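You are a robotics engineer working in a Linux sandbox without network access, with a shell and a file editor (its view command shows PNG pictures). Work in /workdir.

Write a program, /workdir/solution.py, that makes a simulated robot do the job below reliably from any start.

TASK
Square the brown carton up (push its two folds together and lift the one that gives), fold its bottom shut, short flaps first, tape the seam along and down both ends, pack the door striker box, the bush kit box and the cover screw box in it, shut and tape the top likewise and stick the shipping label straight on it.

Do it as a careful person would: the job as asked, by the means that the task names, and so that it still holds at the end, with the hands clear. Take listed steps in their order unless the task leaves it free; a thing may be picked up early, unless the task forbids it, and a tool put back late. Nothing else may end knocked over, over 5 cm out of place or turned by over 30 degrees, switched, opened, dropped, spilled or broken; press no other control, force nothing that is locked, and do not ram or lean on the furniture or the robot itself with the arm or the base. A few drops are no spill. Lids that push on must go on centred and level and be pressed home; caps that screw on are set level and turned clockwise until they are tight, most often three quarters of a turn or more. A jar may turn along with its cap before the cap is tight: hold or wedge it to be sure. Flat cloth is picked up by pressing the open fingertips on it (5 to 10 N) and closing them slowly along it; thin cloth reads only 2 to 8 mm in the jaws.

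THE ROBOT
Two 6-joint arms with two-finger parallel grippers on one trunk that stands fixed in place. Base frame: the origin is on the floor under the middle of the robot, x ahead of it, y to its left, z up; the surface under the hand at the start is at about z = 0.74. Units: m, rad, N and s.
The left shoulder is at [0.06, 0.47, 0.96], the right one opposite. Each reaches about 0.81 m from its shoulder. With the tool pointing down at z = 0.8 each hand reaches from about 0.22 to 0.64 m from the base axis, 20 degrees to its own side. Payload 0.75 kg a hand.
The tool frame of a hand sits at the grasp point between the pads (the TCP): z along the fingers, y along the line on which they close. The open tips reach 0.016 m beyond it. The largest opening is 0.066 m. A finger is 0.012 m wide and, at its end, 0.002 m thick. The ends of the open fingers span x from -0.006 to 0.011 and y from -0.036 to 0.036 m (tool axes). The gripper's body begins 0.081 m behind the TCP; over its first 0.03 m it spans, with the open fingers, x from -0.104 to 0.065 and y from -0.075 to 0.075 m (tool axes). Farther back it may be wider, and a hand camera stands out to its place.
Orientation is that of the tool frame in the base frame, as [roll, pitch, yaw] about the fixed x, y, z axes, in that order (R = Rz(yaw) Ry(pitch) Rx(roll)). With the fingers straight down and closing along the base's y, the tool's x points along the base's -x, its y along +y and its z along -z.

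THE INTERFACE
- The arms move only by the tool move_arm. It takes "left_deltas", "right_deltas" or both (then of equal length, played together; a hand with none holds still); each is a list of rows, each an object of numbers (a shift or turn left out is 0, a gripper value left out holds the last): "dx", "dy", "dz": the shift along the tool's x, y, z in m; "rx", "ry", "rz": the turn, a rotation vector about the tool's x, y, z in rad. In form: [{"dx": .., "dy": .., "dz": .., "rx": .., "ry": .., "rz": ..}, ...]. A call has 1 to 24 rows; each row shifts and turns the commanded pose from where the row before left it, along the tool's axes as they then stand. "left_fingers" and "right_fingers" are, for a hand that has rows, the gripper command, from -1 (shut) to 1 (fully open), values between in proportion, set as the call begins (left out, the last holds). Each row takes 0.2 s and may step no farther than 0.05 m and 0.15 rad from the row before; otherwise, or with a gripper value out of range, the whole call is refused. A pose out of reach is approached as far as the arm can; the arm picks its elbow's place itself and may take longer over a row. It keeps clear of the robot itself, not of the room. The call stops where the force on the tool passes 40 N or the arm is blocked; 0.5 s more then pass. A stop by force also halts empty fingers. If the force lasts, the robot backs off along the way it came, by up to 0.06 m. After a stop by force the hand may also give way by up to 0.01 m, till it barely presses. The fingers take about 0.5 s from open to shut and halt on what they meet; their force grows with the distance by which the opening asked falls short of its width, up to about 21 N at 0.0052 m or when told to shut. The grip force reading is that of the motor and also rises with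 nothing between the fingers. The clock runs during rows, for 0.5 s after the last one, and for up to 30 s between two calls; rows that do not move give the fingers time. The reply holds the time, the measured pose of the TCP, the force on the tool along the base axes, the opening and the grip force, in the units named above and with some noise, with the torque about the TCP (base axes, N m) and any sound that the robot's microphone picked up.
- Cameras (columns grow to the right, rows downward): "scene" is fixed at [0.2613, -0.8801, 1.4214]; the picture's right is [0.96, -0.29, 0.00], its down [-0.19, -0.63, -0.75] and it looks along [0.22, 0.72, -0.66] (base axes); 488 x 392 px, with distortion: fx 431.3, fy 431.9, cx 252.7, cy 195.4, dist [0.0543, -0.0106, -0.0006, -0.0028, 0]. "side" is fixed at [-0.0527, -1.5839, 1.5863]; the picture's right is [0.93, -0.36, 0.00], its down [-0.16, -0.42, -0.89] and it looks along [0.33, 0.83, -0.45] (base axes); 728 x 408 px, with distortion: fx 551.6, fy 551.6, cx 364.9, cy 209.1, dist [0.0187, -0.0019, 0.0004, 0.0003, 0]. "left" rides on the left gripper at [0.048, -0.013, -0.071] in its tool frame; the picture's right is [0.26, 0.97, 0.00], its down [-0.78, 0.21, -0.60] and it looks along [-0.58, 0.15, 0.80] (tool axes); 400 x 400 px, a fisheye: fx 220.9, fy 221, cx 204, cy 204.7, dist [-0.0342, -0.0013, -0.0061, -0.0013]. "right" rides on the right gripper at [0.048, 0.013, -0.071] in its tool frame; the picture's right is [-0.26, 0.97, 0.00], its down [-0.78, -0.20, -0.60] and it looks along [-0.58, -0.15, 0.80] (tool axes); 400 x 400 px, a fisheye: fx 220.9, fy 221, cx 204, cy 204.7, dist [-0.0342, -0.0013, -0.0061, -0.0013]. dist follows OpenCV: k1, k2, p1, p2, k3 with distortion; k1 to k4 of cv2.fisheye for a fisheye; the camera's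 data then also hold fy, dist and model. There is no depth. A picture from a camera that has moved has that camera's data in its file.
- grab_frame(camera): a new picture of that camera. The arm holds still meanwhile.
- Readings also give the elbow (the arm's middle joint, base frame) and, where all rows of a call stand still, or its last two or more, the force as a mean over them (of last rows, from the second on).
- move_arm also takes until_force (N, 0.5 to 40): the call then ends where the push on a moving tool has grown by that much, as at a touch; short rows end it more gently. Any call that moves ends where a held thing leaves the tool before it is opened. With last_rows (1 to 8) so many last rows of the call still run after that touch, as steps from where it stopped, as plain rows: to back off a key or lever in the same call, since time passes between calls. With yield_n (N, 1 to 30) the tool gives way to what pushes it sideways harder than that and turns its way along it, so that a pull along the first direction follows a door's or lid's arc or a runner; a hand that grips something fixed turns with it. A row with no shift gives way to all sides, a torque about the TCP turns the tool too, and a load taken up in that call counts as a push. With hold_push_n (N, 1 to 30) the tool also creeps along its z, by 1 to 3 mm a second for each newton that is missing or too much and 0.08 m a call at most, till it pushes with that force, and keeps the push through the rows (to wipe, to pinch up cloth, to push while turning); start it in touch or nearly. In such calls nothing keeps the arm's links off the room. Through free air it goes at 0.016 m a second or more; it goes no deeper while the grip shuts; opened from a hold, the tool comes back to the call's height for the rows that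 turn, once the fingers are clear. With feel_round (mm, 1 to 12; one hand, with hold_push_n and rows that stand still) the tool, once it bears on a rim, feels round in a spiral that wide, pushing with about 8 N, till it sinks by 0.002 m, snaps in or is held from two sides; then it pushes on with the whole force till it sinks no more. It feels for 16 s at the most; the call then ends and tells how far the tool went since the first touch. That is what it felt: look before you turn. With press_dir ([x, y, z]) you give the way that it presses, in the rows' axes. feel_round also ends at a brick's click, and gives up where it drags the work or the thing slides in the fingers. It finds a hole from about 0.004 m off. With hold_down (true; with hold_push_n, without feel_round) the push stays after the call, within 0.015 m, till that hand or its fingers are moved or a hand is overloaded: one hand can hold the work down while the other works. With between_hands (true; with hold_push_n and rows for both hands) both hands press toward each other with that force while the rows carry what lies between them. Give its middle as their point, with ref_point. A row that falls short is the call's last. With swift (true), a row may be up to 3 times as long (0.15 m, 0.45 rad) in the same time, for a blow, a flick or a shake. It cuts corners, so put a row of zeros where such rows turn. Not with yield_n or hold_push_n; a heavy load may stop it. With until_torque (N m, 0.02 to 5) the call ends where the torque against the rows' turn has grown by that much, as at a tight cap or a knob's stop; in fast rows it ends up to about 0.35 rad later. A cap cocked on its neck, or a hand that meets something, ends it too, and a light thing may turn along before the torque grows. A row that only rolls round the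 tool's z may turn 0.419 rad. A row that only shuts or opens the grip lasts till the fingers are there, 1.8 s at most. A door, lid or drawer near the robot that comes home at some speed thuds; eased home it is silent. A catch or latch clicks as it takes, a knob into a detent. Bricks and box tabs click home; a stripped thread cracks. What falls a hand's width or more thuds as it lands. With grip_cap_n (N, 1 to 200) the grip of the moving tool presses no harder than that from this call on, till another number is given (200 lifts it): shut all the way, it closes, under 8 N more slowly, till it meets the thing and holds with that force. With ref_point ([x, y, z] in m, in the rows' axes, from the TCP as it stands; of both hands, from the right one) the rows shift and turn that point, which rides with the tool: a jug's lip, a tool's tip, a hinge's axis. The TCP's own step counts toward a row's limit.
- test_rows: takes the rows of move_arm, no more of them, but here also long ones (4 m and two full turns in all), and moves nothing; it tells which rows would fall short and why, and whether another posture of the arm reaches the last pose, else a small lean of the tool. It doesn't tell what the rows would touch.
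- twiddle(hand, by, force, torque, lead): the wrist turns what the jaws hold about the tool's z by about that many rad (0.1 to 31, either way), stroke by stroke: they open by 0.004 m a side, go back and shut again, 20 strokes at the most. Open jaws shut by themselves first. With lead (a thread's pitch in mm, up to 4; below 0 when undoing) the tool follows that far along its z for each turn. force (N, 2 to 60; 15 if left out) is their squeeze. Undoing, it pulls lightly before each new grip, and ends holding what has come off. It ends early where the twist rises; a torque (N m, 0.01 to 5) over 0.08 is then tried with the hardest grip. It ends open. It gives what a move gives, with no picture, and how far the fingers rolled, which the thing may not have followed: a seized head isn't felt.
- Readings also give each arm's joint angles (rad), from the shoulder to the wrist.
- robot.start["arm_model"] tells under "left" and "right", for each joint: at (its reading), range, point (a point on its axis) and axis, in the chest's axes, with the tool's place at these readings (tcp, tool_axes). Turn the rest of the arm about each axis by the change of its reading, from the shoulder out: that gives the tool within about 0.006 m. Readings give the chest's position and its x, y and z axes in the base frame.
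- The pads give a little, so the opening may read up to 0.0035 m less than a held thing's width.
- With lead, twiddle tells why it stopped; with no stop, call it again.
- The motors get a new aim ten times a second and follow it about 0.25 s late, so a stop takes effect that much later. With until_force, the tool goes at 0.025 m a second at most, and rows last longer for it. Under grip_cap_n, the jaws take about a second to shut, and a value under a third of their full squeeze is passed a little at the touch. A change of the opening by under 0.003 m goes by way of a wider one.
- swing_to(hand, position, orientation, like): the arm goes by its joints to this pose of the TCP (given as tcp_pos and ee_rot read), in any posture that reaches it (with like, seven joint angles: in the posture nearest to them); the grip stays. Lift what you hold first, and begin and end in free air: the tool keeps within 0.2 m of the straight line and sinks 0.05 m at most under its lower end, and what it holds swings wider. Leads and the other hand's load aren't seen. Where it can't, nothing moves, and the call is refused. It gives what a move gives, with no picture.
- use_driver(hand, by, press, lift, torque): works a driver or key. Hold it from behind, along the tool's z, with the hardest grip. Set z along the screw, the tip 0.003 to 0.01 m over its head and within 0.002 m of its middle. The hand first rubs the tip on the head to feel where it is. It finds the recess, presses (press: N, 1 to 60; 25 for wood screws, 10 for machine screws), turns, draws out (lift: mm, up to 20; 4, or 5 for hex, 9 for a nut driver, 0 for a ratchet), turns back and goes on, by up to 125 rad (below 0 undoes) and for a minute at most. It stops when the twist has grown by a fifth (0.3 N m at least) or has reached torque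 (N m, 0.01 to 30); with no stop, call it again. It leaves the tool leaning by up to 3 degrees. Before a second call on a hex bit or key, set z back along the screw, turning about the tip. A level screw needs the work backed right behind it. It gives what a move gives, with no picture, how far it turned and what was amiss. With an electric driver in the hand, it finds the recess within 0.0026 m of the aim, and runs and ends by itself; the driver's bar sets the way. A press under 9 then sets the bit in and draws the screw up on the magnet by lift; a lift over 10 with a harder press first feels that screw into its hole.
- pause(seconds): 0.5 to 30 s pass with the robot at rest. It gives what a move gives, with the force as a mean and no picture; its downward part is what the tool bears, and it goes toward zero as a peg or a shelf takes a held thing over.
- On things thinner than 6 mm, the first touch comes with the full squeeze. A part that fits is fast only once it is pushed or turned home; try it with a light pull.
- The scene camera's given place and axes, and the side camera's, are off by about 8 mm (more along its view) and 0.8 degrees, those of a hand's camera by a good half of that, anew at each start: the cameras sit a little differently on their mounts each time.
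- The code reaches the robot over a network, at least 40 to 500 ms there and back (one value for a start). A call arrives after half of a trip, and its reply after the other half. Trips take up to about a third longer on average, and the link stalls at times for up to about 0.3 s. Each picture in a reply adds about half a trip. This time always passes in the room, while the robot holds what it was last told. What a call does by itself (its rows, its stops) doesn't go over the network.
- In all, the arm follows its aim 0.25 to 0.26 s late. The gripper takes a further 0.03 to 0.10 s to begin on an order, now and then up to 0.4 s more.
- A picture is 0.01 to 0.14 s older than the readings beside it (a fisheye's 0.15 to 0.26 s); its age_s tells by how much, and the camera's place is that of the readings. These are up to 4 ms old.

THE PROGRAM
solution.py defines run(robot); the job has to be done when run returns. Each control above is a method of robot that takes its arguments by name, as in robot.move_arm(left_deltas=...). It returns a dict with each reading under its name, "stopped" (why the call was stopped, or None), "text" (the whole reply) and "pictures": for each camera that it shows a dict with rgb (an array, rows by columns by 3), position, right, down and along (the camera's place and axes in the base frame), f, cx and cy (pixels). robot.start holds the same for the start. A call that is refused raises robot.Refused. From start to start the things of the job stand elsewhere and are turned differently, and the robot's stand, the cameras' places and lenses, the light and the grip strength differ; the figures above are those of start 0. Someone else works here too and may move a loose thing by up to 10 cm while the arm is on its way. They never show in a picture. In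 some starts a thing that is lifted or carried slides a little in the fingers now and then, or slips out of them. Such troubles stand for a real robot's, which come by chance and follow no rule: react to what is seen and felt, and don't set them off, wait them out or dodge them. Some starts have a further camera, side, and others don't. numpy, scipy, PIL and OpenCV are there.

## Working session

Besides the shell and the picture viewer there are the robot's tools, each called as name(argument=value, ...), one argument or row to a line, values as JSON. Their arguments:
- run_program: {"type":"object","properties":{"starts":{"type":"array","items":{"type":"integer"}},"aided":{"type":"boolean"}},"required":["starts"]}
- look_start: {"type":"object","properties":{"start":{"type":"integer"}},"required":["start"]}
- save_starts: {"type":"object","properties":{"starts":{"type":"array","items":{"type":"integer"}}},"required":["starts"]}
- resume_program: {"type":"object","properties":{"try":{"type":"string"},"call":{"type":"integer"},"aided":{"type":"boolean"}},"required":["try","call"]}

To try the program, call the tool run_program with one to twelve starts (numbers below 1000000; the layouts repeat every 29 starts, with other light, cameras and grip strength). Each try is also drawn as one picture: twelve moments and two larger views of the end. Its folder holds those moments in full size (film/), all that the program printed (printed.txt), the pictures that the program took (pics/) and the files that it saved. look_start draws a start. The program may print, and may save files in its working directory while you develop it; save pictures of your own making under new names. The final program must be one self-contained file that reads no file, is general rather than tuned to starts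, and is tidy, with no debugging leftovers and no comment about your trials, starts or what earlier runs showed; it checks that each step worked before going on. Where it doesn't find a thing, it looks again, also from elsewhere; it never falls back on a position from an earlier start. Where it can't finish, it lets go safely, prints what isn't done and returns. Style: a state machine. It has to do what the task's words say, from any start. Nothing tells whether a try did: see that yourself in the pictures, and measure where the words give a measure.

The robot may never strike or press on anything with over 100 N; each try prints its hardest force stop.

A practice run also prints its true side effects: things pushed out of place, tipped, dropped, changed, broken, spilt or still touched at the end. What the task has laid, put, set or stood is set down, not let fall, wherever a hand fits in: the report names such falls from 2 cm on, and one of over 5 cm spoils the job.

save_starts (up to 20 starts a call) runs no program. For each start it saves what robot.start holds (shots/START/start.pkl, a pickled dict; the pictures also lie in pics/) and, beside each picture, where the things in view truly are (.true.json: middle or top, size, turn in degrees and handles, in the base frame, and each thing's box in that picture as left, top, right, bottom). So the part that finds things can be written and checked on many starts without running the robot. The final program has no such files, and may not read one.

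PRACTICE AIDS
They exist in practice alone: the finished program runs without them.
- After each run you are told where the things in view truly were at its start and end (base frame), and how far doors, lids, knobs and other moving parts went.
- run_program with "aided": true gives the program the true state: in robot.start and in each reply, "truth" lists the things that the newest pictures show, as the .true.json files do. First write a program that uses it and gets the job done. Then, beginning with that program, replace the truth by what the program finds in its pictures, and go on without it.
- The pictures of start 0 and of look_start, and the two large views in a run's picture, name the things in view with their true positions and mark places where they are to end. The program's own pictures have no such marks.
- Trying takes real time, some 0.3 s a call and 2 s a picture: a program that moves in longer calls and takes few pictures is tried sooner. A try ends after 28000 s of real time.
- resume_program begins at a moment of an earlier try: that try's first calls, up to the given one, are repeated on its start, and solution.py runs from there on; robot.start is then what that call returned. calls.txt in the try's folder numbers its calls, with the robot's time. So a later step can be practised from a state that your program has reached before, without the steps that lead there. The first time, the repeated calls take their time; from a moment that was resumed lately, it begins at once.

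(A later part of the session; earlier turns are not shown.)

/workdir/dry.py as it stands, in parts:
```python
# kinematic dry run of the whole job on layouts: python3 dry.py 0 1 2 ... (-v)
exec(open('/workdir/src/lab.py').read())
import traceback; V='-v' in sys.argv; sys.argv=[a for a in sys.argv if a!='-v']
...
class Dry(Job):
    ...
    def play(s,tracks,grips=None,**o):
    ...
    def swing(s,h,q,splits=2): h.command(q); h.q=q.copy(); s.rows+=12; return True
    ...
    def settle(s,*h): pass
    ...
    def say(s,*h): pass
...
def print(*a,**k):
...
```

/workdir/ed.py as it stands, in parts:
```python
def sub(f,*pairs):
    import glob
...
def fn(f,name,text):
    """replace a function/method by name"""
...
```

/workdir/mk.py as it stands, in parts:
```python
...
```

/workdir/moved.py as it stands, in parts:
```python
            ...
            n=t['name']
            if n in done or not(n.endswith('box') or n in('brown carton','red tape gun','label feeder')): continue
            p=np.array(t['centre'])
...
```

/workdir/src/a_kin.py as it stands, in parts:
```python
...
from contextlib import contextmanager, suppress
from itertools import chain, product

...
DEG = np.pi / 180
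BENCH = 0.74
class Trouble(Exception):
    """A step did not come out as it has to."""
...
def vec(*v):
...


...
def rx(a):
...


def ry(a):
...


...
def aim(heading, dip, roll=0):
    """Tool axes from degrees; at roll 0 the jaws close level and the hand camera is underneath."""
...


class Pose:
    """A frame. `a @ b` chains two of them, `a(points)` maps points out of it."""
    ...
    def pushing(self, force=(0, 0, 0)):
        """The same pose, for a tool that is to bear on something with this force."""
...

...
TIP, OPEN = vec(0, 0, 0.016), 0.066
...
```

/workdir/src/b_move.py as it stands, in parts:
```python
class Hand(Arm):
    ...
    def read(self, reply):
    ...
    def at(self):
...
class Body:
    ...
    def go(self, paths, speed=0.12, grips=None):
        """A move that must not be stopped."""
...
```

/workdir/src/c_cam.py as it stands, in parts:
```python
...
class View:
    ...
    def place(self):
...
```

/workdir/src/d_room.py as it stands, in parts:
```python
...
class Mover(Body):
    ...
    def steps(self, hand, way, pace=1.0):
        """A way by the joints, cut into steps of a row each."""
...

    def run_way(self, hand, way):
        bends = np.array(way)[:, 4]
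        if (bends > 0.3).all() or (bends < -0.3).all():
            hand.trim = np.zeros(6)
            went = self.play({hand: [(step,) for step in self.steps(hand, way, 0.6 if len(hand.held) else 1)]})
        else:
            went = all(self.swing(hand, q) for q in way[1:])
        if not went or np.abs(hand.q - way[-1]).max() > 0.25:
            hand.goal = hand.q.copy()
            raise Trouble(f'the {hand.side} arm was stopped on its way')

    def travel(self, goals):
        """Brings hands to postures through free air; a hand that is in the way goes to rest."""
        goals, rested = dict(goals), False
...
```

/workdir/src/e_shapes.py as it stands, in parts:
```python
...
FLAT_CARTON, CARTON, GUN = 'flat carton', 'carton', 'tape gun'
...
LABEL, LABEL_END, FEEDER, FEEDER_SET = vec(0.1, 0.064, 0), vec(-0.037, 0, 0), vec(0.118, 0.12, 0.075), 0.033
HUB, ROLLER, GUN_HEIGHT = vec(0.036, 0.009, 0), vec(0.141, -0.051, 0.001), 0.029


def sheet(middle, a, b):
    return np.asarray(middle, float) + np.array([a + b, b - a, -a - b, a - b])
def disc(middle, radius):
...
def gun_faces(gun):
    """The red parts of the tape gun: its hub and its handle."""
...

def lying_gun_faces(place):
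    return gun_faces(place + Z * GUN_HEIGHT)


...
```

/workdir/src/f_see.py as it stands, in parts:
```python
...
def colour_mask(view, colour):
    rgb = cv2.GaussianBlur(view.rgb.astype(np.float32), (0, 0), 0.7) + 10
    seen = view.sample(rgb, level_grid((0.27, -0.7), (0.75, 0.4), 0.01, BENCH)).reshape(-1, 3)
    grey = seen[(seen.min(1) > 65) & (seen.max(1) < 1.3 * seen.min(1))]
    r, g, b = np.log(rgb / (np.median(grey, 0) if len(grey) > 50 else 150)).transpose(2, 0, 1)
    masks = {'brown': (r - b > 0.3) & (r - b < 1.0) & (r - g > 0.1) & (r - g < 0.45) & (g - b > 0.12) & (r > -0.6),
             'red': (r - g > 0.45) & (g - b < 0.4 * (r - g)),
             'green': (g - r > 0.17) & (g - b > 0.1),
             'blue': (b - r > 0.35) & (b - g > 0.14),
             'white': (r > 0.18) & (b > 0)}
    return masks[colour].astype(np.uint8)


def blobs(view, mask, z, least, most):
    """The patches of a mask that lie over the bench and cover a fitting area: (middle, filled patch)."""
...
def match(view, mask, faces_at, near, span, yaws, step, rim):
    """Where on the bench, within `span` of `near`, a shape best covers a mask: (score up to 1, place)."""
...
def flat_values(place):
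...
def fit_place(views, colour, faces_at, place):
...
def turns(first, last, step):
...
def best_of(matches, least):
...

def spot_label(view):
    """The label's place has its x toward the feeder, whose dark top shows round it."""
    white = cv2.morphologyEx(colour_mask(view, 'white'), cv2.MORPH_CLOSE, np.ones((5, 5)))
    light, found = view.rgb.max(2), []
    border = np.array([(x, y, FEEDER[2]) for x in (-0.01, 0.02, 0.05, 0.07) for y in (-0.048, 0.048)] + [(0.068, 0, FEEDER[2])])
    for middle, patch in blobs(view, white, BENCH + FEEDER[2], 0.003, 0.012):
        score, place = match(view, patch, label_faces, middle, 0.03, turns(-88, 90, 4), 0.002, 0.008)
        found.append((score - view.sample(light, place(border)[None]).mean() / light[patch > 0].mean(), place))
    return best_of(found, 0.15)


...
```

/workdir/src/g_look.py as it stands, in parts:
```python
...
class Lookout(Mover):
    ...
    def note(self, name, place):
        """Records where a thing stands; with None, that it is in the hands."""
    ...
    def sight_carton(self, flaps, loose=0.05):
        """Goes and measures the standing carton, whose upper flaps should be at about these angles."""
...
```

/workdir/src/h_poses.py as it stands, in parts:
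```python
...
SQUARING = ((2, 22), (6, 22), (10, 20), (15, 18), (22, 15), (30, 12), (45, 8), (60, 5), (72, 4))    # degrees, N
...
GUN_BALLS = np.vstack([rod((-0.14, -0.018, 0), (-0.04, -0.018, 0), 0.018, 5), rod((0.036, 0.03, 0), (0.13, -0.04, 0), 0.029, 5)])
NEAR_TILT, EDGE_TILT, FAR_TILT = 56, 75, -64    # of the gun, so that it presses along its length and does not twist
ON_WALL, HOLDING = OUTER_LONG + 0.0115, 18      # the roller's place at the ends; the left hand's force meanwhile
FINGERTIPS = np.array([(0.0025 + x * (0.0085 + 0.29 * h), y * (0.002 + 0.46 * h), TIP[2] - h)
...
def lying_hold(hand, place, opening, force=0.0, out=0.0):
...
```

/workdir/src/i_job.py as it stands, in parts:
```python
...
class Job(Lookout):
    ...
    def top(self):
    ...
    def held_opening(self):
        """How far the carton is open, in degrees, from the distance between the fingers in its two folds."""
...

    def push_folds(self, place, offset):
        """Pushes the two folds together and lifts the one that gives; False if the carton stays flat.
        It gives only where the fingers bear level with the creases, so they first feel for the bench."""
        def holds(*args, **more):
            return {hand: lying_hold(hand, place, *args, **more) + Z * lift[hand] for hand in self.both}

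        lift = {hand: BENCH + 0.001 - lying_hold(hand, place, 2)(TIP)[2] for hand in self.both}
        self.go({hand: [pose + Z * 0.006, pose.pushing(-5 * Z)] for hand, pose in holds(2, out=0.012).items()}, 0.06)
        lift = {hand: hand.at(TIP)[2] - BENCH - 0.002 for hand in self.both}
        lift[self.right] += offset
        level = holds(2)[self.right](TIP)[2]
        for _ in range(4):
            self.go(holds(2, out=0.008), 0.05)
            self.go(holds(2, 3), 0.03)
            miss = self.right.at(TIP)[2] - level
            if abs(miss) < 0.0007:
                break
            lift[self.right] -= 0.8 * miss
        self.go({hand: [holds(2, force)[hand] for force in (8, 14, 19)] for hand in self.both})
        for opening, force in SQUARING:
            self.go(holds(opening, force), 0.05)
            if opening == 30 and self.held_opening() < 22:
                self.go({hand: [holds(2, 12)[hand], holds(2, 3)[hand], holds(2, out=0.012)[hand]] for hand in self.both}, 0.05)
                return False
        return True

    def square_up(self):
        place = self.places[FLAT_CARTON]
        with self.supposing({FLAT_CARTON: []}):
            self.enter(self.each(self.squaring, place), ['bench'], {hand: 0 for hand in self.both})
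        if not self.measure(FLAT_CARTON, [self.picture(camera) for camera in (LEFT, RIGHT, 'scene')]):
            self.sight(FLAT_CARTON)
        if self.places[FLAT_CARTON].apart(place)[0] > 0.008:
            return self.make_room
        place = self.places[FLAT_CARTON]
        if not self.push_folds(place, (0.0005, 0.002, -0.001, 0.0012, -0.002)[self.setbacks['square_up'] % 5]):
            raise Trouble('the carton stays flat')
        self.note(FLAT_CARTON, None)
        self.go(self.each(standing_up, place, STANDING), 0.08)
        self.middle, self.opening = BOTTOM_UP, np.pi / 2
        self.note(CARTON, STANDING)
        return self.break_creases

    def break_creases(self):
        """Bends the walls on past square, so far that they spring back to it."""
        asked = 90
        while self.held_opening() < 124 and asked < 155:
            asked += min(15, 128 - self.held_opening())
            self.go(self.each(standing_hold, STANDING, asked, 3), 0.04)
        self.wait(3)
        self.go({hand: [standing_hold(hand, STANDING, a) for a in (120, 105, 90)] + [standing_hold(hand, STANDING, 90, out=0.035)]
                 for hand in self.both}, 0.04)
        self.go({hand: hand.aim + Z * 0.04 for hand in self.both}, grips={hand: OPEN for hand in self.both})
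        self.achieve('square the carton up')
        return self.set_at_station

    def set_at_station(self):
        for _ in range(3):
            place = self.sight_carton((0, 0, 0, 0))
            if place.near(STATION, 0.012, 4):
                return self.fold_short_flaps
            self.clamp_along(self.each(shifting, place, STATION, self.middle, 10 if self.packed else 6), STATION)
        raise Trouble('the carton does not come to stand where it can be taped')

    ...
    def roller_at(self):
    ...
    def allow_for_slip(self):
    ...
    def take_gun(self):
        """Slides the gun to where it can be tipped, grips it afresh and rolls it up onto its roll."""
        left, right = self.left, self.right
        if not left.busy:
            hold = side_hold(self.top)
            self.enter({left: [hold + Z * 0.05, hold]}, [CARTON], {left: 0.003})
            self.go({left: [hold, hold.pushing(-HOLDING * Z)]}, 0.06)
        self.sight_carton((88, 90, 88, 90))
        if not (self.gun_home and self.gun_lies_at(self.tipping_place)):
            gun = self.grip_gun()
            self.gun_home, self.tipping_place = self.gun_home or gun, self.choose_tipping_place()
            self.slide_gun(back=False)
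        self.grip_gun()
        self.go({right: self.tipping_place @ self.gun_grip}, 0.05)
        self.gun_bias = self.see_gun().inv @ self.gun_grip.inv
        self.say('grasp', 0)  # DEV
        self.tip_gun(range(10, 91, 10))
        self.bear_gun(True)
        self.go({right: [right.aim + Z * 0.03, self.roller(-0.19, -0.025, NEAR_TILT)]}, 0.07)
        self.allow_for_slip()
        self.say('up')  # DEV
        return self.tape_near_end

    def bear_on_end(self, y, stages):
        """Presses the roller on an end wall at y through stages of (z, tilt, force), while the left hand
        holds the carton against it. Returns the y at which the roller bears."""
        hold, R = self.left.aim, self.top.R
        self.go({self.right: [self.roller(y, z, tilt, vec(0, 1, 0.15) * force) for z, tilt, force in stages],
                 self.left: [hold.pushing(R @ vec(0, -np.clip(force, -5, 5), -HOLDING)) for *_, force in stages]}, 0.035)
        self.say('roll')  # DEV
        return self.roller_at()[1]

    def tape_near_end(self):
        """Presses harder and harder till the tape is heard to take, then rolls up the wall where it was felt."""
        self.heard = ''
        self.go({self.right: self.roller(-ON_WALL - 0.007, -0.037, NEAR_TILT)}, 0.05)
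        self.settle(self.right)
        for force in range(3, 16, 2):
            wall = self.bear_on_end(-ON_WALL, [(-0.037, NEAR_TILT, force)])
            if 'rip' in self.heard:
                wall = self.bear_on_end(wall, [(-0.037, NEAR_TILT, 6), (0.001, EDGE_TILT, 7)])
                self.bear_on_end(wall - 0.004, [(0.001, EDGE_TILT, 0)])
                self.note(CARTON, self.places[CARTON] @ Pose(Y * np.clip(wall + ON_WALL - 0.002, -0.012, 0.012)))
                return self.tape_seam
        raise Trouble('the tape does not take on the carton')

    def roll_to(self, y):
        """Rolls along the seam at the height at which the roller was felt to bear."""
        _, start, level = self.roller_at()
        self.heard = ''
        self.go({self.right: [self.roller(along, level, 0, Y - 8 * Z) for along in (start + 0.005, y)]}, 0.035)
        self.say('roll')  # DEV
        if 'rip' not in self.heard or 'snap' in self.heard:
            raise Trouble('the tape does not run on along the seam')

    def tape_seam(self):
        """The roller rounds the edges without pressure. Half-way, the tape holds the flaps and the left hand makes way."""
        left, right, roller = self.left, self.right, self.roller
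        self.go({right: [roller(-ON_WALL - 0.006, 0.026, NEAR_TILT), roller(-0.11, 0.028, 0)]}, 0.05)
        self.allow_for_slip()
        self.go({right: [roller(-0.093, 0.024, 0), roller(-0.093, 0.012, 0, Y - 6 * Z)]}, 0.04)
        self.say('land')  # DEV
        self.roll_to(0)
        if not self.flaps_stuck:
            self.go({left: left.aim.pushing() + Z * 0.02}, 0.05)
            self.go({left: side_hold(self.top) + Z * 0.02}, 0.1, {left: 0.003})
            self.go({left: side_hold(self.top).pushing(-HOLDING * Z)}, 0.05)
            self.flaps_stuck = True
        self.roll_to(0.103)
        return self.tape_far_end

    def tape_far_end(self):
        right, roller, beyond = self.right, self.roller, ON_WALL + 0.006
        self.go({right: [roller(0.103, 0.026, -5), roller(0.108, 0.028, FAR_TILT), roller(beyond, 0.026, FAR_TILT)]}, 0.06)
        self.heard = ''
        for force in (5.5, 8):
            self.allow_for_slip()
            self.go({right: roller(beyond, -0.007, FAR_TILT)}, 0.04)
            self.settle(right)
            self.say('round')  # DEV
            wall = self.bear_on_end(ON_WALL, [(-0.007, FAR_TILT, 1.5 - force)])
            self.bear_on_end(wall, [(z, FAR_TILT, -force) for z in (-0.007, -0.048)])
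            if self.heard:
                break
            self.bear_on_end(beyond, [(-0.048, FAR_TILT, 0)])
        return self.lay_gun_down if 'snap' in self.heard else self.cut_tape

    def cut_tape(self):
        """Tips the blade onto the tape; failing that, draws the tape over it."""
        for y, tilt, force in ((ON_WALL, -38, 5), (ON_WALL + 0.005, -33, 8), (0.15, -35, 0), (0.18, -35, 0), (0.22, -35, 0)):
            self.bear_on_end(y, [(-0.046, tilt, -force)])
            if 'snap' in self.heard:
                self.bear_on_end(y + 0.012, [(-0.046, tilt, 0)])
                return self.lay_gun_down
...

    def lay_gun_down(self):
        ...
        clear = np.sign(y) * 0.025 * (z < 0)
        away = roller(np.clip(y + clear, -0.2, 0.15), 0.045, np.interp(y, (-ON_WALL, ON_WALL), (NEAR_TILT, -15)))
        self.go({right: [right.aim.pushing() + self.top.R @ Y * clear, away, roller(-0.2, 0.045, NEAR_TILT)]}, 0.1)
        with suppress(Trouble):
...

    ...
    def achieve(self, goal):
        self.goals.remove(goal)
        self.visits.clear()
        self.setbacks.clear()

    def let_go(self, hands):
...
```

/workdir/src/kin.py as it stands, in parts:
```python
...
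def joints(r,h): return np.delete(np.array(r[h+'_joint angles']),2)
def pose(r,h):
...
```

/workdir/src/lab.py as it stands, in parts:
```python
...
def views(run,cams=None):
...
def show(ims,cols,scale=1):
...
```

```bash
cd /workdir && export OMP_NUM_THREADS=1 OPENBLAS_NUM_THREADS=1 && cp -r src old/src_086 && head -22 src/a_kin.py && python3 - <<'E'
from ed import *
sub('h',"NEAR_TILT, EDGE_TILT, FAR_TILT = 56, 75, -64    # of the gun, so that it presses along its length and does not twist\n",
"""NEAR_LEG = (-0.046, 50), (-0.037, 58), (-0.003, 75)     # the roller's height on an end wall, and the tilt at which
FAR_LEG = (-0.007, -76), (-0.048, -64)                  # the gun presses along its length and does not twist
""")
fn('i','tape_near_end','''
    def tape_near_end(self):
        """Presses harder and harder till the tape is heard to take, then rolls up the wall where it was felt."""
        self.heard = ''
        self.go({self.right: self.roller(-ON_WALL - 0.007, *NEAR_LEG[0])}, 0.05)
        self.settle(self.right)
        for force in range(3, 16, 2):
            wall = self.bear_on_end(-ON_WALL, NEAR_LEG[:1], force)
            if 'rip' in self.heard:
                edge = self.bear_on_end(wall, NEAR_LEG, 7)
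                self.bear_on_end(edge - 0.004, NEAR_LEG[-1:], 0)
                self.note(CARTON, self.places[CARTON] @ Pose(Y * np.clip(wall + ON_WALL - 0.002, -0.012, 0.012)))
                return self.tape_seam
        raise Trouble('the tape does not take on the carton')
''')
fn('i','bear_on_end','''
    def bear_on_end(self, y, stages, force):
        """Presses the roller on an end wall at y through stages of (z, tilt), while the left hand
        holds the carton against it. Returns the y at which the roller bears."""
        hold = self.left.aim.pushing(self.top.R @ vec(0, -np.clip(force, -5, 5), -HOLDING))
        self.go({self.right: [self.roller(y, *stage, vec(0, 1, 0.15) * force) for stage in stages], self.left: [hold] * len(stages)}, 0.035)
        self.say('roll')  # DEV
        return self.roller_at()[1]
''')
fn('i','tape_far_end','''
    def tape_far_end(self):
        right, roller, beyond, tilt = self.right, self.roller, ON_WALL + 0.006, FAR_LEG[0][1]
        self.go({right: [roller(0.103, 0.026, -5), roller(0.108, 0.028, tilt), roller(beyond, 0.026, tilt)]}, 0.06)
        self.heard = ''
        for force in (7.5, 9.5):
            self.allow_for_slip()
            self.go({right: roller(beyond, *FAR_LEG[0])}, 0.04)
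            self.settle(right)
            self.say('round')  # DEV
            wall = self.bear_on_end(ON_WALL, FAR_LEG[:1], 3 - force)
            self.bear_on_end(wall, FAR_LEG, -force)
            if self.heard:
                break
            self.bear_on_end(beyond, FAR_LEG[-1:], 0)
        return self.lay_gun_down if 'snap' in self.heard else self.cut_tape
''')
sub('i',"self.bear_on_end(y, [(-0.046, tilt, -force)])","self.bear_on_end(y, [(-0.046, tilt)], -force)",
"self.bear_on_end(y + 0.012, [(-0.046, tilt, 0)])","self.bear_on_end(y + 0.012, [(-0.046, tilt)], 0)",
"self.roller(-0.19, -0.025, NEAR_TILT)","self.roller(-0.19, -0.025, 56)",
"roller(-ON_WALL - 0.006, 0.026, NEAR_TILT)","roller(-ON_WALL - 0.006, 0.026, 56)",
"(NEAR_TILT, -15)","(56, -15)","roller(-0.2, 0.045, NEAR_TILT)","roller(-0.2, 0.045, 56)",
"Y - 8 * Z","Y - 13 * Z","Y - 6 * Z","Y - 10 * Z")
fn('d','run_way','''
    def run_way(self, hand, way):
        """Goes by rows; only the stretches on which the wrist is nearly straight are swung by the joints."""
        hand.trim, marked = np.zeros(6), [(None, way[0])]
        for leg, ends in enumerate(zip(way, way[1:])):
            for q in self.steps(hand, ends, 0.6 if len(hand.held) else 1):
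                marked.append((leg if min(abs(q[4]), abs(marked[-1][1][4])) < 0.3 else None, q))
        stretches = ((leg, [(q,) for _, q in steps]) for leg, steps in groupby(marked[1:], key=first))
        went = all(self.play({hand: track}) if leg is None else self.swing(hand, *track[-1]) for leg, track in stretches)
        if not went or np.abs(hand.q - way[-1]).max() > 0.25:
            hand.goal = hand.q.copy()
            raise Trouble(f'the {hand.side} arm was stopped on its way')
''')
sub('a',"import chain, product","import chain, groupby, product")
E
timeout 500 python3 dry.py 0 26 2>&1 | tail -8; grep -n -A12 '^\[7\]' runs/086_start51/out.txt | cut -c1-200
```

```text
"""Squares, tapes, packs, shuts and labels a carton with two arms. `Job`, at the end, is the state machine."""
from collections import Counter
from contextlib import contextmanager, suppress
from itertools import chain, product

import cv2
import numpy as np
from scipy.optimize import least_squares
from scipy.spatial.transform import Rotation

LEFT, RIGHT = HANDS = ('left', 'right')
X, Y, Z = np.eye(3)
DEG = np.pi / 180
BENCH = 0.74


class Trouble(Exception):
    """A step did not come out as it has to."""


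# ---------------------------------------------------------------- geometry

0 OK park-ld, park-lb, park-lc, push-f-lr(41,20) t967 p87 cpu19
26 OK park-ld, park-lc, push-b-l(40,0), park-rb, park-lb t982 p88 cpu18
18:[7] square_up #124 t209 r229
19-  #132 measure flat carton True (405,-185) -103 err (4,7)0.9
20-[8] break_creases #149 t246 r267
21-[9] set_at_station #155 t257 r275
22-  #162 carton False (375,-90) 0.0 op90 (0,0,0,0) | T yaw-105 tilt0 in[0.364,-0.161,0.818] lw=2 rw=2
23-  #169 carton False (375,-90) 0.0 op90 (0,0,0,0) | T yaw-105 tilt0 in[0.364,-0.161,0.818] lw=2 rw=2
24-set_at_station: the carton does not stand as it should
25-   at Trouble [('set_at_station', 388), ('sight_carton', -225)]
26-  #175 T yaw-105 tilt0 in[0.364,-0.161,0.818] lw=2 rw=2
27-[10] trouble #175
28-[11] recover #175 t278 r300
29-[12] set_at_station #180 t283 r304
30-  #187 carton False (375,-90) 0.0 op90 (0,0,0,0) | T yaw-105 tilt0 in[0.364,-0.161,0.818] lw=2 rw=2
```

```bash
cd /workdir && export OMP_NUM_THREADS=1 OPENBLAS_NUM_THREADS=1 && head -17 runs/086_start51/out.txt | cut -c1-220; grep -h 'measure flat' runs/086_*/out.txt runs/083_*/out.txt | awk '{print $NF}' | tr '\n' ' '; ./mk.py from=086_51:7 v=square_up stop=break_creases
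```

```text
[1] survey #0 t0 r0
  learnt (4,8)0.9 (8,5,-8,-65,4,-12,-4,0,-3,0,4,-1,2,-1,-6,-5) (-2,2,-1,45,-17,-93,4,0,0,6,0,-1,2,-6,4,2)
  #57 measure tape gun True (443,-558) 11 err (9,8)0.6
  #60 measure label True (551,135) -6 err (-1,11)0.8
  #63 measure door striker box True (294,42) 88 err (1,7)1.1
  #66 measure bush kit box True (474,98) 103 err (0,9)0.9
  #69 measure cover screw box True (379,74) 118 err (1,7)0.4
[2] make_room #69 t115 r136
  #73 measure door striker box True (295,42) 87 err (2,7)0.3
[3] make_room #83 t140 r160
  #87 measure cover screw box True (379,74) 118 err (1,7)0.3
[4] make_room #98 t166 r185
  #101 measure bush kit box True (474,98) 103 err (0,9)1.1
  #111 measure bush kit box True (432,154) 111 err (-1,8)1.3
[5] make_room #111 t190 r207
  #115 measure bush kit box True (433,154) 109 err (0,8)-0.7
[6] make_room #124 t209 r229
(0,-2)-0.1 (0,-3)-0.1 (-3,-3)-0.7 (-3,-5)-0.5 (-3,-6)-0.4 (6,0)0.2 (7,-1)0.2 (-97,10)0.4 (4,-3)-0.3 (-4,2)0.3 (-2,2)0.5 (-2,5)0.3 (-1,6)0.5 (1,5)-0.2 (1,5)0.1 (1,4)0.0 (2,3)-0.0 (2,1)-0.1 (3,0)-0.6 (2,0)-0.6 (5,3)-0.3 (5,3)0.0 (4,7)0.9 (-3,1)0.1 (-2,1)0.3 (3,3)0.3 (3,2)-0.1 (3,4)0.1 (-5,1)0.2 (-6,0)0.3 (1,1)-0.4 (0,0)-0.1 (-5,0)0.3 (-5,-1)0.6 (-61,19)8.0 (-82,28)1.8 (5,-3)-0.3 (-4,1)0.2 (-2,1)0.3 (-2,4)0.2 (-1,5)0.2 (2,5)0.7 (2,4)0.5 (1,5)0.3 (0,5)0.8 (1,4)0.8 (3,1)0.1 (3,1)0.3 (3,1)-0.4 (2,1)-0.6 (6,3)-0.1 (6,3)0.1 (5,8)0.8 (4,8)1.1 (5,7)0.1 (4,7)0.5 (-3,0)-0.0 (-3,0)-0.1 (-3,0)-0.1 (-3,0)-0.1 (3,3)0.5 (4,4)-0.1 (4,3)-0.5 (4,3)-0.0 (4,3)-0.0 (4,3)-0.1 (4,3)-0.5 (4,3)-0.6 (4,3)-0.5 (4,3)0.0 (4,3)0.0 (4,3)0.0 (5,3)-0.0 086_start51 ['[7] square_up #124 t209 r229\n']
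built 2440 lines
```

resume_program(
  try="086_start51",
  call=124,
  aided=true,
)

```text
start 51: the program ran to its end; ended at 249 s after 29 calls; force stops 0; side effects: sp carton back is still touched; sp carton right is still touched; sp carton left is still touched; picture: runs/087_start51/film.png
truly, at the start (base frame, m): brown carton middle [0.401, -0.192, 0.742], turned -104.0 degrees; door striker box middle [0.293, 0.035, 0.761], turned 87.0 degrees; brown carton inside top [0.357, -0.182, 0.818], turned -104.0 degrees; bush kit box middle [0.474, 0.089, 0.758], turned -78.0 degrees; cover screw box middle [0.378, 0.067, 0.755], turned -62.0 degrees; shipping label middle [0.552, 0.124, 0.815], turned -97.0 degrees; brown carton front bottom flap middle [0.314, -0.171, 0.742], turned to 0.0 degrees (shut 90.0, open 0.0); brown carton left bottom flap middle [0.327, -0.138, 0.748], turned to 0.0 degrees (shut 90.0, open 0.0); brown carton left wall middle [0.409, -0.158, 0.748], turned to 2.0 degrees (shut 90.0, open 0.0); brown carton back wall middle [0.365, -0.338, 0.751], turned to 178.0 degrees (shut 90.0, open 0.0); brown carton back bottom flap middle [0.279, -0.317, 0.751], turned to 0.0 degrees (shut 90.0, open 0.0); brown carton left top flap middle [0.492, -0.178, 0.748], turned to 0.0 degrees (shut 90.0, open 0.0); brown carton front top flap middle [0.487, -0.213, 0.742], turned to 0.0 degrees (shut 90.0, open 0.0); brown carton right bottom flap middle [0.275, -0.352, 0.744], turned to -0.0 degrees (shut 90.0, open 0.0); brown carton right wall middle [0.357, -0.372, 0.744], turned to 2.0 degrees (shut 90.0, open 0.0); brown carton back top flap middle [0.452, -0.359, 0.751], turned to 0.0 degrees (shut 90.0, open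 0.0)
truly, at the end (base frame, m): brown carton middle [0.293, -0.096, 0.867], turned -91.0 degrees; door striker box middle [0.34, 0.235, 0.761], turned -1.0 degrees; brown carton inside top [0.37, -0.098, 0.912], turned -91.0 degrees; bush kit box middle [0.378, 0.332, 0.758], turned -179.0 degrees; cover screw box middle [0.478, 0.256, 0.755], turned 135.0 degrees; shipping label middle [0.552, 0.124, 0.815], turned -97.0 degrees; brown carton left wall middle [0.373, 0.017, 0.868], turned to 91.5 degrees (shut 90.0, open 0.0); brown carton right wall middle [0.368, -0.207, 0.867], turned to 91.5 degrees (shut 90.0, open 0.0); brown carton left bottom flap middle [0.373, 0.016, 0.953], turned to 0.0 degrees (shut 90.0, open 0.0); brown carton right bottom flap middle [0.368, -0.208, 0.951], turned to -0.0 degrees (shut 90.0, open 0.0); brown carton left top flap middle [0.373, 0.017, 0.783], turned to 0.0 degrees (shut 90.0, open 0.0); brown carton right top flap middle [0.368, -0.207, 0.782], turned to -0.0 degrees (shut 90.0, open 0.0); brown carton back wall middle [0.447, -0.095, 0.867], turned to 88.5 degrees (shut 90.0, open 0.0); brown carton front bottom flap middle [0.294, -0.096, 0.956], turned to 0.0 degrees (shut 90.0, open 0.0); brown carton back bottom flap middle [0.447, -0.095, 0.956], turned to 0.0 degrees (shut 90.0, open 0.0); brown carton back top flap middle [0.447, -0.094, 0.778], turned to 0.0 degrees (shut 90.0, open 0.0)
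truly, parts that move: brown carton front bottom flap turns from 90 (shut) to 0 (open) degrees: 0 at the start, 0 to 0 on the way, 0 at the end; brown carton left bottom flap turns from 90 (shut) to 0 (open) degrees: 0 at the start, 0 to 0 on the way, 0 at the end; brown carton left wall turns from 90 (shut) to 0 (open) degrees: 2 at the start, 2 to 91.5 on the way, 91.5 at the end; brown carton back wall turns from 90 (shut) to 0 (open) degrees: 178 at the start, 88.5 to 178 on the way, 88.5 at the end; brown carton back bottom flap turns from 90 (shut) to 0 (open) degrees: 0 at the start, 0 to 0 on the way, 0 at the end; brown carton left top flap turns from 90 (shut) to 0 (open) degrees: 0 at the start, 0 to 0 on the way, 0 at the end; brown carton front top flap turns from 90 (shut) to 0 (open) degrees: 0 at the start, 0 to 0 on the way, 0 at the end; brown carton right bottom flap turns from 90 (shut) to 0 (open) degrees: -0 at the start, -0 to -0 on the way, -0 at the end
```

```bash
cd /workdir && cut -c1-170 runs/087_start51/out.txt; sed -n 130,156p runs/086_start51/calls.txt | cut -c1-150; echo; sed -n 130,156p runs/087_start51/calls.txt | cut -c1-150; ls runs/086_start51/film
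```

```text
[7] square_up #124 t209 r0
  #125 L359 l(401,340,837)e(0,2,0)F(-1,0,-2)g0.0 r(374,-553,934)e(-3,3,-6)F(0,1,1)g0.0
  #136 measure flat carton True (405,-185) -103 err (4,7)0.9
  #137 L337 l(433,-54,754)e(0,-1,-2)F(-7,6,3)g0.0 r(340,-457,756)e(-2,0,-1)F(-4,1,6)g0.0
  #138 L342 l(432,-58,753)e(2,-1,1)F(-6,6,2)g0.0 r(340,-453,762)e(-1,-1,-1)F(-1,0,-3)g0.0
  #139 L343 l(430,-66,753)e(-2,-2,3)F(-7,10,4)g0.0 r(342,-446,762)e(2,-1,0)F(0,-4,-1)g0.0
  #140 L348 l(430,-66,753)e(-1,-2,3)F(6,12,2)g0.0 r(342,-446,762)e(1,-1,0)F(-3,-14,0)g0.0
  #141 L350 l(430,-66,753)e(-1,-2,3)F(-2,23,3)g0.0 r(342,-446,762)e(1,-1,0)F(-3,-17,0)g0.0
  #142 L350 l(430,-66,752)e(-1,-2,3)F(3,18,4)g0.0 r(342,-445,772)e(1,-1,1)F(-1,-16,-1)g0.0
  #143 L350 l(430,-66,752)e(-2,-2,1)F(11,7,-1)g0.0 r(342,-445,782)e(0,1,1)F(-2,-14,-2)g0.0
  #144 L350 l(431,-66,752)e(-2,-2,1)F(11,5,-2)g0.0 r(343,-442,795)e(0,1,1)F(-2,-12,0)g0.0
  #145 L350 l(431,-66,752)e(-2,-1,2)F(3,10,-2)g0.0 r(344,-438,812)e(1,1,0)F(-4,-10,0)g0.0
  #146 L350 l(431,-65,752)e(-1,-1,1)F(10,2,-2)g0.0 r(346,-430,830)e(1,1,1)F(-4,-9,0)g0.0
  #147 L350 l(431,-65,751)e(-1,-2,1)F(9,-2,-3)g0.0 r(351,-408,859)e(2,0,2)F(0,-5,-2)g0.0
  #148 L350 l(431,-65,751)e(-1,-3,1)F(9,-5,-3)g0.0 r(358,-379,882)e(2,1,3)F(2,-4,1)g0.0
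  #149 L350 l(431,-65,750)e(-2,-2,0)F(8,-8,-4)g0.0 r(364,-352,893)e(2,-1,1)F(0,-4,6)g0.0
  #150 L368 l(303,37,868)e(42,7,24)F(3,-2,-5)g0.0 r(451,-218,868)e(-47,-5,148)F(-3,-2,0)g0.0
  #151 L368 l(303,37,868)e(-1,-1,1)F(-1,2,2)g0.0 r(451,-218,868)e(-2,4,-2)F(2,-2,1)g0.0
[8] break_creases #151 t249 r37
  #153 T yaw-91 tilt90 in[0.37,-0.098,0.912] lw=91.5 rw=91.5
END t249 r39 left: 8
130 220.6 s pause
131 220.7 s grab_frame
132 220.8 s grab_frame
133 223.0 s move_arm
134 223.8 s move_arm
135 224.7 s move_arm
136 225.5 s move_arm
137 226.5 s move_arm
138 227.7 s move_arm
139 228.5 s move_arm
140 229.5 s move_arm
141 230.5 s move_arm
142 231.5 s move_arm
143 232.4 s move_arm
144 233.4 s move_arm
145 234.8 s move_arm
146 236.1 s move_arm
147 237.3 s move_arm
148 242.9 s move_arm
149 246.4 s move_arm
150 247.6 s move_arm
151 248.8 s move_arm
152 249.6 s move_arm
153 253.1 s pause
154 256.1 s move_arm
155 257.0 s move_arm
156 261.1 s move_arm

130 220.9 s swing_to
131 222.7 s move_arm
132 223.7 s pause
133 223.8 s grab_frame
134 224.9 s pause
135 225.0 s grab_frame
136 225.1 s grab_frame
137 227.3 s move_arm
138 228.1 s move_arm
139 229.0 s move_arm
140 230.2 s move_arm
141 231.0 s move_arm
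142 232.0 s move_arm
143 233.1 s move_arm
144 234.0 s move_arm
145 235.0 s move_arm
146 236.0 s move_arm
147 237.3 s move_arm
148 238.7 s move_arm
149 239.8 s move_arm
150 245.2 s move_arm
151 248.8 s move_arm
152 248.9 s grab_frame
153 249.0 s grab_frame
00_0s.png
01_20s.png
02_57s.png
03_81s.png
04_99s.png
05_129s.png
06_181s.png
07_221s.png
08_267s.png
09_297s.png
10_334s.png
11_345s.png
```

```bash
cd /workdir && export OMP_NUM_THREADS=1 OPENBLAS_NUM_THREADS=1 && python3 - <<'E'
from ed import *
fn('i','push_folds','''
    def push_folds(self, place, offset):
        """Pushes the two folds together and lifts the one that gives.
        It gives only where the fingers bear level with the creases, so they first feel for the bench."""
        def holds(*args, **more):
            return {hand: lying_hold(hand, place, *args, **more) + Z * lift[hand] for hand in self.both}

        lift = {hand: BENCH + 0.001 - lying_hold(hand, place, 2)(TIP)[2] for hand in self.both}
        self.go({hand: [pose + Z * 0.006, pose.pushing(-5 * Z)] for hand, pose in holds(2, out=0.012).items()}, 0.06)
        lift = {hand: hand.at(TIP)[2] - BENCH + more for hand, more in zip(self.both, (-0.001, offset - 0.002))}
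        levels = {hand: pose(TIP)[2] for hand, pose in holds(2).items()}
        for _ in range(4):
            self.go(holds(2, out=0.008), 0.05)
            self.go(holds(2, 3), 0.03)
            miss = {hand: hand.at(TIP)[2] - level for hand, level in levels.items()}
            print('   miss', *('%.1f' % (m * 1e3) for m in miss.values()))  # DEV
            if abs(miss[self.right]) < 0.0007 and abs(miss[self.left]) < 0.001:
                break
            lift = {hand: lift[hand] - 0.8 * miss[hand] for hand in self.both}
        self.go({hand: [holds(2, force)[hand] for force in (8, 14, 19)] for hand in self.both})
        for opening, force in SQUARING:
            self.go(holds(opening, force), 0.05)
            print('%.0f' % self.held_opening(), end=' \\n'[opening == 72])  # DEV
            if opening >= 30 and self.held_opening() > opening + 16:
                raise Trouble('the fingers have slipped off the folds')
            if opening == 30 and self.held_opening() < 22:
                self.go({hand: [holds(2, 12)[hand], holds(2, 3)[hand], holds(2, out=0.012)[hand]] for hand in self.both}, 0.05)
                raise Trouble('the carton stays flat')
''')
sub('i',"""        if not self.push_folds(place, (0.0005, 0.002, -0.001, 0.0012, -0.002)[self.setbacks['square_up'] % 5]):
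            raise Trouble('the carton stays flat')
""","""        self.push_folds(place, (0.0005, 0.002, -0.001, 0.0012)[self.setbacks['square_up'] % 4])
""",
"""        self.achieve('square the carton up')
        return self.set_at_station
""","""        return self.set_at_station
""",
"""            place = self.sight_carton((0, 0, 0, 0))
            if place.near""","""            place = self.sight_carton((0, 0, 0, 0))
            self.achieve('square the carton up')
            if place.near""",
"""        self.goals.remove(goal)
        self.visits.clear()
        self.setbacks.clear()
""","""        if goal in self.goals:
            self.goals.remove(goal)
            self.visits.clear()
            self.setbacks.clear()
""")
E
grep -n -A30 '^\[15\]' runs/086_start38/out.txt | cut -c1-220; ./pv.py 086_38 4 0.75 285-310 | tail -3
```

```text
62:[15] lay_gun_down #278 t458 r542
63-   in hand 0.95 [-1.  -2.   1.7 -1.6  0.8 -0.2]
64-  #283 L680 r(485,-549,849)e(27,53,95)F(-1,0,-4)g0.0 heard: thud stopped in row 11 (right hand): the held thing left the tool; the commanded pose is now the measured one
65-lay_gun_down: a move was stopped: stopped in row 11 (right hand): the held thing left the tool; the commanded pose is now the measured one
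66-   at Trouble [('lay_gun_down', 680), ('go', -1067)]
67-  #289 T yaw-59 tilt90 bbf=90.2 fbf=90.2 in[0.375,-0.094,0.911] lbf=89.9 lw=87.6 rbf=89.9 rw=87.6
68-[16] trouble #289
69-[17] recover #289 t474 r567
70-  #296 measure tape gun True (525,-398) 103 err (-2,10)-11.8
71-[18] take_gun #296 t484 r576
72-  #300 carton True (374,-95) 30.8 op93 (88,90,88,90) | T yaw-59 tilt90 bbf=90.1 fbf=90.1 ftf=1.1 in[0.375,-0.094,0.911] lbf=89.8 lw=87.6 rbf=89.8 rw=87.6
73-  #304 measure tape gun False (525,-398) 103 err (-2,10)-11.8
74-  #307 measure tape gun False (525,-398) 103 err (-2,10)-11.8
75-  #312 measure tape gun False (516,-412) 110 err (-11,-4)-5.0
76-  #317 measure tape gun False (516,-412) 110 err (-11,-4)-5.0
77-take_gun: the tape gun cannot be measured
78-   at Trouble [('take_gun', 584), ('grip_gun', 521), ('sight', -275)]
79-  #325 T yaw-59 tilt90 bbf=89.9 fbf=90 ftf=1 in[0.375,-0.094,0.911] lbf=89.7 lw=87.6 rbf=89.7 rw=87.6
80-[19] trouble #325
81-[20] recover #325 t516 r615
82-[21] take_gun #329 t521 r621
83-  #333 carton True (374,-95) 31.2 op93 (88,90,88,90) | T yaw-59 tilt90 bbf=89.8 fbf=90 ftf=1 in[0.375,-0.094,0.911] lbf=89.7 lw=87.6 rbf=89.7 rw=87.6
84-  #337 measure tape gun False (516,-412) 110 err (-11,-4)-5.0
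85-  #340 measure tape gun False (516,-412) 110 err (-11,-4)-5.0
86-  #345 measure tape gun False (516,-412) 110 err (-11,-4)-5.0
87-  #350 measure tape gun False (516,-412) 110 err (-11,-4)-5.0
88-take_gun: the tape gun cannot be measured
89-   at Trouble [('take_gun', 584), ('grip_gun', 521), ('sight', -275)]
90-  #358 T yaw-59 tilt90 bbf=89.6 fbf=89.9 ftf=1 in[0.375,-0.094,0.911] lbf=89.7 lw=87.5 rbf=89.7 rw=87.5
91-[22] trouble #358
92-[23] recover #358 t552 r669
```

View /workdir/v/m.png

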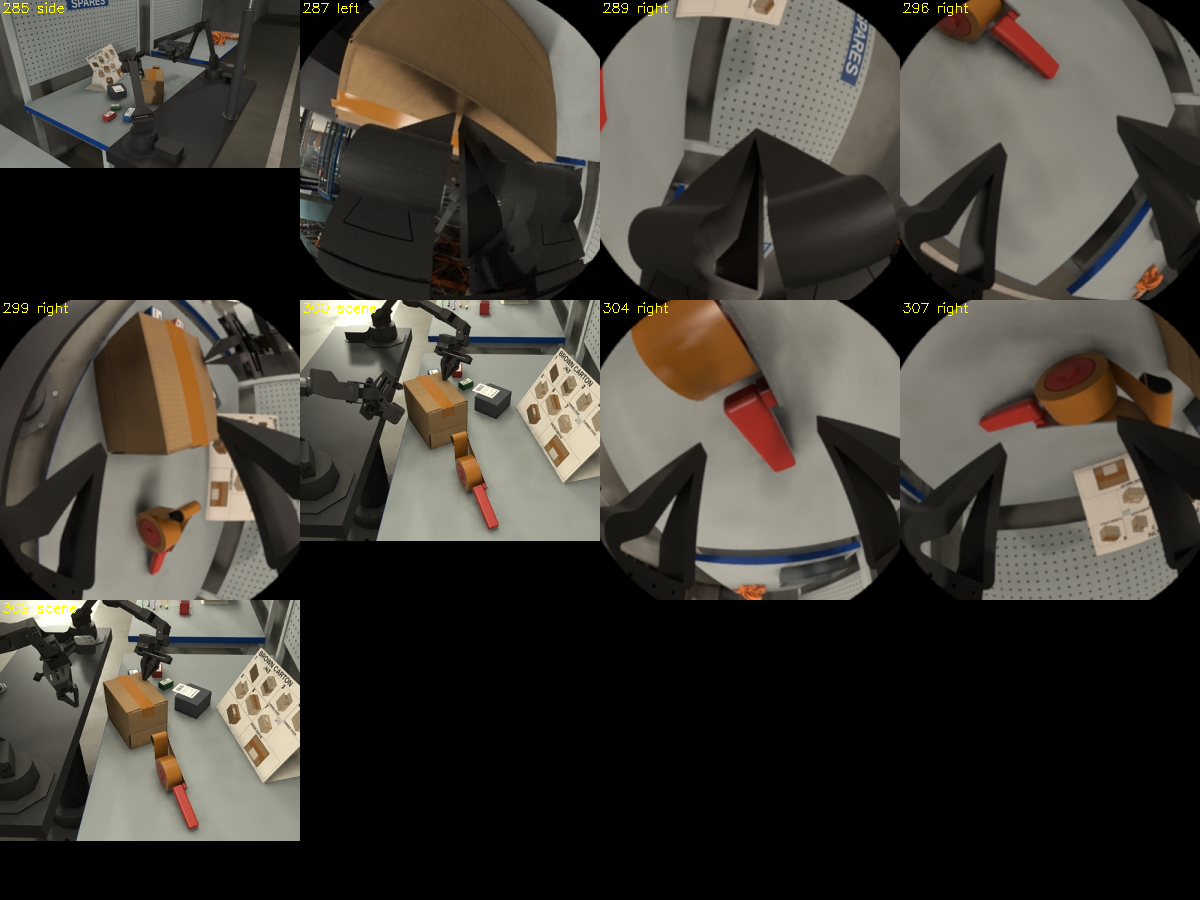

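```bash
cd /workdir && export OMP_NUM_THREADS=1 OPENBLAS_NUM_THREADS=1 && python3 - <<'E'
from ed import *
sub('e',"""vec(0.141, -0.051, 0.001), 0.029
""","""vec(0.141, -0.051, 0.001), 0.029
HUB_UP, HUB_DOWN, ON_ROLL, ON_ROLLER = GUN_RESTS = tuple(                   # how the gun can lie on the bench
    Pose(Z * z, ry(pitch * DEG) @ rx(roll * DEG)) for z, pitch, roll in ((GUN_HEIGHT, 0, 0), (0.025, 0, 180), (0.049, -20.6, -90), (0.046, -6.8, 90)))
""",
"""def lying_gun_faces(place):
""","""def roll_and_handle(gun):
    upper, lower = (disc(HUB + Z * z, 0.053) for z in (0.024, -0.024))
    band = np.stack([upper, lower, np.roll(lower, 1, 0), np.roll(upper, 1, 0)], 1)
    return [gun(face) for face in (upper, lower, *band)] + gun_faces(gun)[1:]


def lying_gun_faces(place):
""")
sub('f',"""             'green': (g""","""             'orange': (r - b > 1.0) & (r - g > 0.3),
             'green': (g""",
"""def spot_label(view):
""","""def fallen_gun(views):
    \"\"\"The gun's place and rest, however it lies; None if the last of the views does not show it.\"\"\"
    view, found = views[-1], []
    red = colour_mask(view, 'red')
    for (middle, _), rest in product(blobs(view, red, BENCH + 0.03, 0.0015, 0.02), GUN_RESTS):
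        def faces(place):
            return roll_and_handle(place @ rest)

        score, place = match(view, red | colour_mask(view, 'orange'), faces, middle, 0.12, turns(0, 360, 5), 0.003, 0.012)
        if score > 0.5:
            fit, place = fit_place(views, 'brown', faces, place)
            print('   fallen', GUN_RESTS.index(rest), round(score, 2), fit.shares.round(2), (flat_values(place) * (1e3, 1e3, 1 / DEG)).round())  # DEV
            found.append((fit.share, (place, rest)))
    return best_of(found, 0.5)


def spot_label(view):
""")
E
cat > /tmp/t1.py <<'E'
exec(open('/workdir/src/lab.py').read())
V={v.n:v for v in views('086_38')}
print([(n,v.cam) for n,v in V.items() if 50<n<60 or 295<n<340])
for ns in ([309],[299],[307],[309,307],[309,299,307],[309,312],[309,312,317]):
    t=time.time(); print(ns); r=fallen_gun([V[n] for n in ns]); print('  ->',r and GUN_RESTS.index(r[1]),round(time.time()-t,1))
print(V[309].truth['red tape gun'])
show([V[n].rgb*(0.3+0.7*(colour_mask(V[n],'orange')|colour_mask(V[n],'red')))[...,None] for n in (309,299,307,312)],4,0.7)
E
python3 /tmp/t1.py
```

```text
[(52, 'scene'), (53, 'side'), (56, 'right'), (59, 'left'), (296, 'right'), (299, 'right'), (300, 'scene'), (304, 'right'), (307, 'right'), (309, 'scene'), (312, 'right'), (314, 'scene'), (317, 'right'), (319, 'scene'), (320, 'scene'), (321, 'side'), (323, 'left'), (325, 'right'), (332, 'right'), (333, 'scene'), (337, 'right')]
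[309]
   fallen 0 0.55 [0.36] [ 530. -430.  107.]
   fallen 1 0.52 [0.39] [ 548. -414.  114.]
   fallen 2 0.66 [0.6] [ 532. -434.  116.]
   fallen 3 0.62 [0.62] [ 534. -405.  111.]
  -> 3 1.4
[299]
   fallen 0 0.53 [0.39] [ 553. -433.   80.]
   fallen 1 0.53 [0.38] [ 562. -437.  111.]
   fallen 2 0.52 [0.92] [ 520. -405.  115.]
   fallen 0 0.55 [0.37] [ 546. -411.   91.]
   fallen 1 0.53 [0.39] [ 562. -438.  111.]
   fallen 2 0.57 [0.92] [ 520. -405.  115.]
   fallen 3 0.58 [0.39] [ 537. -371.  174.]
  -> 2 1.5
[307]
   fallen 0 0.68 [0.41] [ 544. -402.   92.]
   fallen 1 0.62 [0.31] [ 545. -401.  116.]
   fallen 2 0.62 [0.96] [ 523. -404.  115.]
   fallen 3 0.57 [0.59] [ 521. -403.  119.]
   fallen 0 0.7 [0.41] [ 544. -402.   92.]
   fallen 1 0.66 [0.32] [ 545. -401.  116.]
   fallen 2 0.73 [0.96] [ 523. -404.  115.]
   fallen 3 0.66 [0.65] [ 521. -403.  118.]
  -> 2 1.5
[309, 307]
   fallen 0 0.68 [0.33 0.43] [ 544. -402.   92.]
   fallen 1 0.62 [0.47 0.32] [ 544. -402.  115.]
   fallen 2 0.62 [0.95 0.91] [ 523. -405.  115.]
   fallen 3 0.57 [0.76 0.63] [ 521. -404.  117.]
   fallen 0 0.7 [0.32 0.42] [ 544. -402.   92.]
   fallen 1 0.66 [0.49 0.33] [ 544. -402.  115.]
   fallen 2 0.73 [0.95 0.94] [ 523. -405.  115.]
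   fallen 3 0.66 [0.72 0.65] [ 521. -403.  117.]
  -> 2 1.9
[309, 299, 307]
   fallen 0 0.68 [0.32 0.29 0.41] [ 543. -403.   92.]
   fallen 1 0.62 [0.38 0.29 0.24] [ 545. -407.  117.]
   fallen 2 0.62 [0.96 0.86 0.94] [ 522. -404.  114.]
   fallen 3 0.57 [0.59 0.52 0.5 ] [ 520. -402.  120.]
   fallen 0 0.7 [0.31 0.31 0.41] [ 543. -403.   92.]
   fallen 1 0.66 [0.37 0.32 0.25] [ 545. -408.  117.]
   fallen 2 0.73 [0.96 0.83 0.96] [ 522. -404.  115.]
   fallen 3 0.66 [0.53 0.5  0.51] [ 520. -402.  120.]
  -> 2 2.1
[309, 312]
   fallen 0 0.69 [0.31 0.41] [ 544. -401.   91.]
   fallen 1 0.63 [0.48 0.28] [ 543. -400.  115.]
   fallen 2 0.63 [0.95 0.87] [ 523. -405.  115.]
   fallen 3 0.56 [0.64 0.64] [ 520. -403.  116.]
   fallen 0 0.71 [0.29 0.37] [ 544. -401.   91.]
   fallen 1 0.68 [0.5 0.3] [ 543. -400.  115.]
   fallen 2 0.72 [0.94 0.89] [ 523. -405.  115.]
   fallen 3 0.64 [0.64 0.63] [ 521. -403.  116.]
  -> 2 1.8
[309, 312, 317]
   fallen 0 0.7 [0.31 0.41 0.42] [ 544. -401.   91.]
   fallen 1 0.63 [0.5  0.28 0.3 ] [ 543. -400.  115.]
   fallen 2 0.63 [0.95 0.93 0.92] [ 523. -405.  115.]
   fallen 3 0.56 [0.67 0.62 0.71] [ 521. -403.  116.]
   fallen 0 0.71 [0.3  0.39 0.44] [ 544. -401.   91.]
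   fallen 1 0.67 [0.48 0.26 0.29] [ 543. -400.  116.]
   fallen 2 0.72 [0.96 0.94 0.93] [ 523. -405.  115.]
   fallen 3 0.64 [0.69 0.62 0.7 ] [ 521. -403.  116.]
  -> 2 2.1Traceback (most recent call last):
  File "/tmp/t1.py", line 6, in <module>
    print(V[309].truth['red tape gun'])
          ~~~~~~~~~~~~^^^^^^^^^^^^^^^^
KeyError: 'red tape gun'
```

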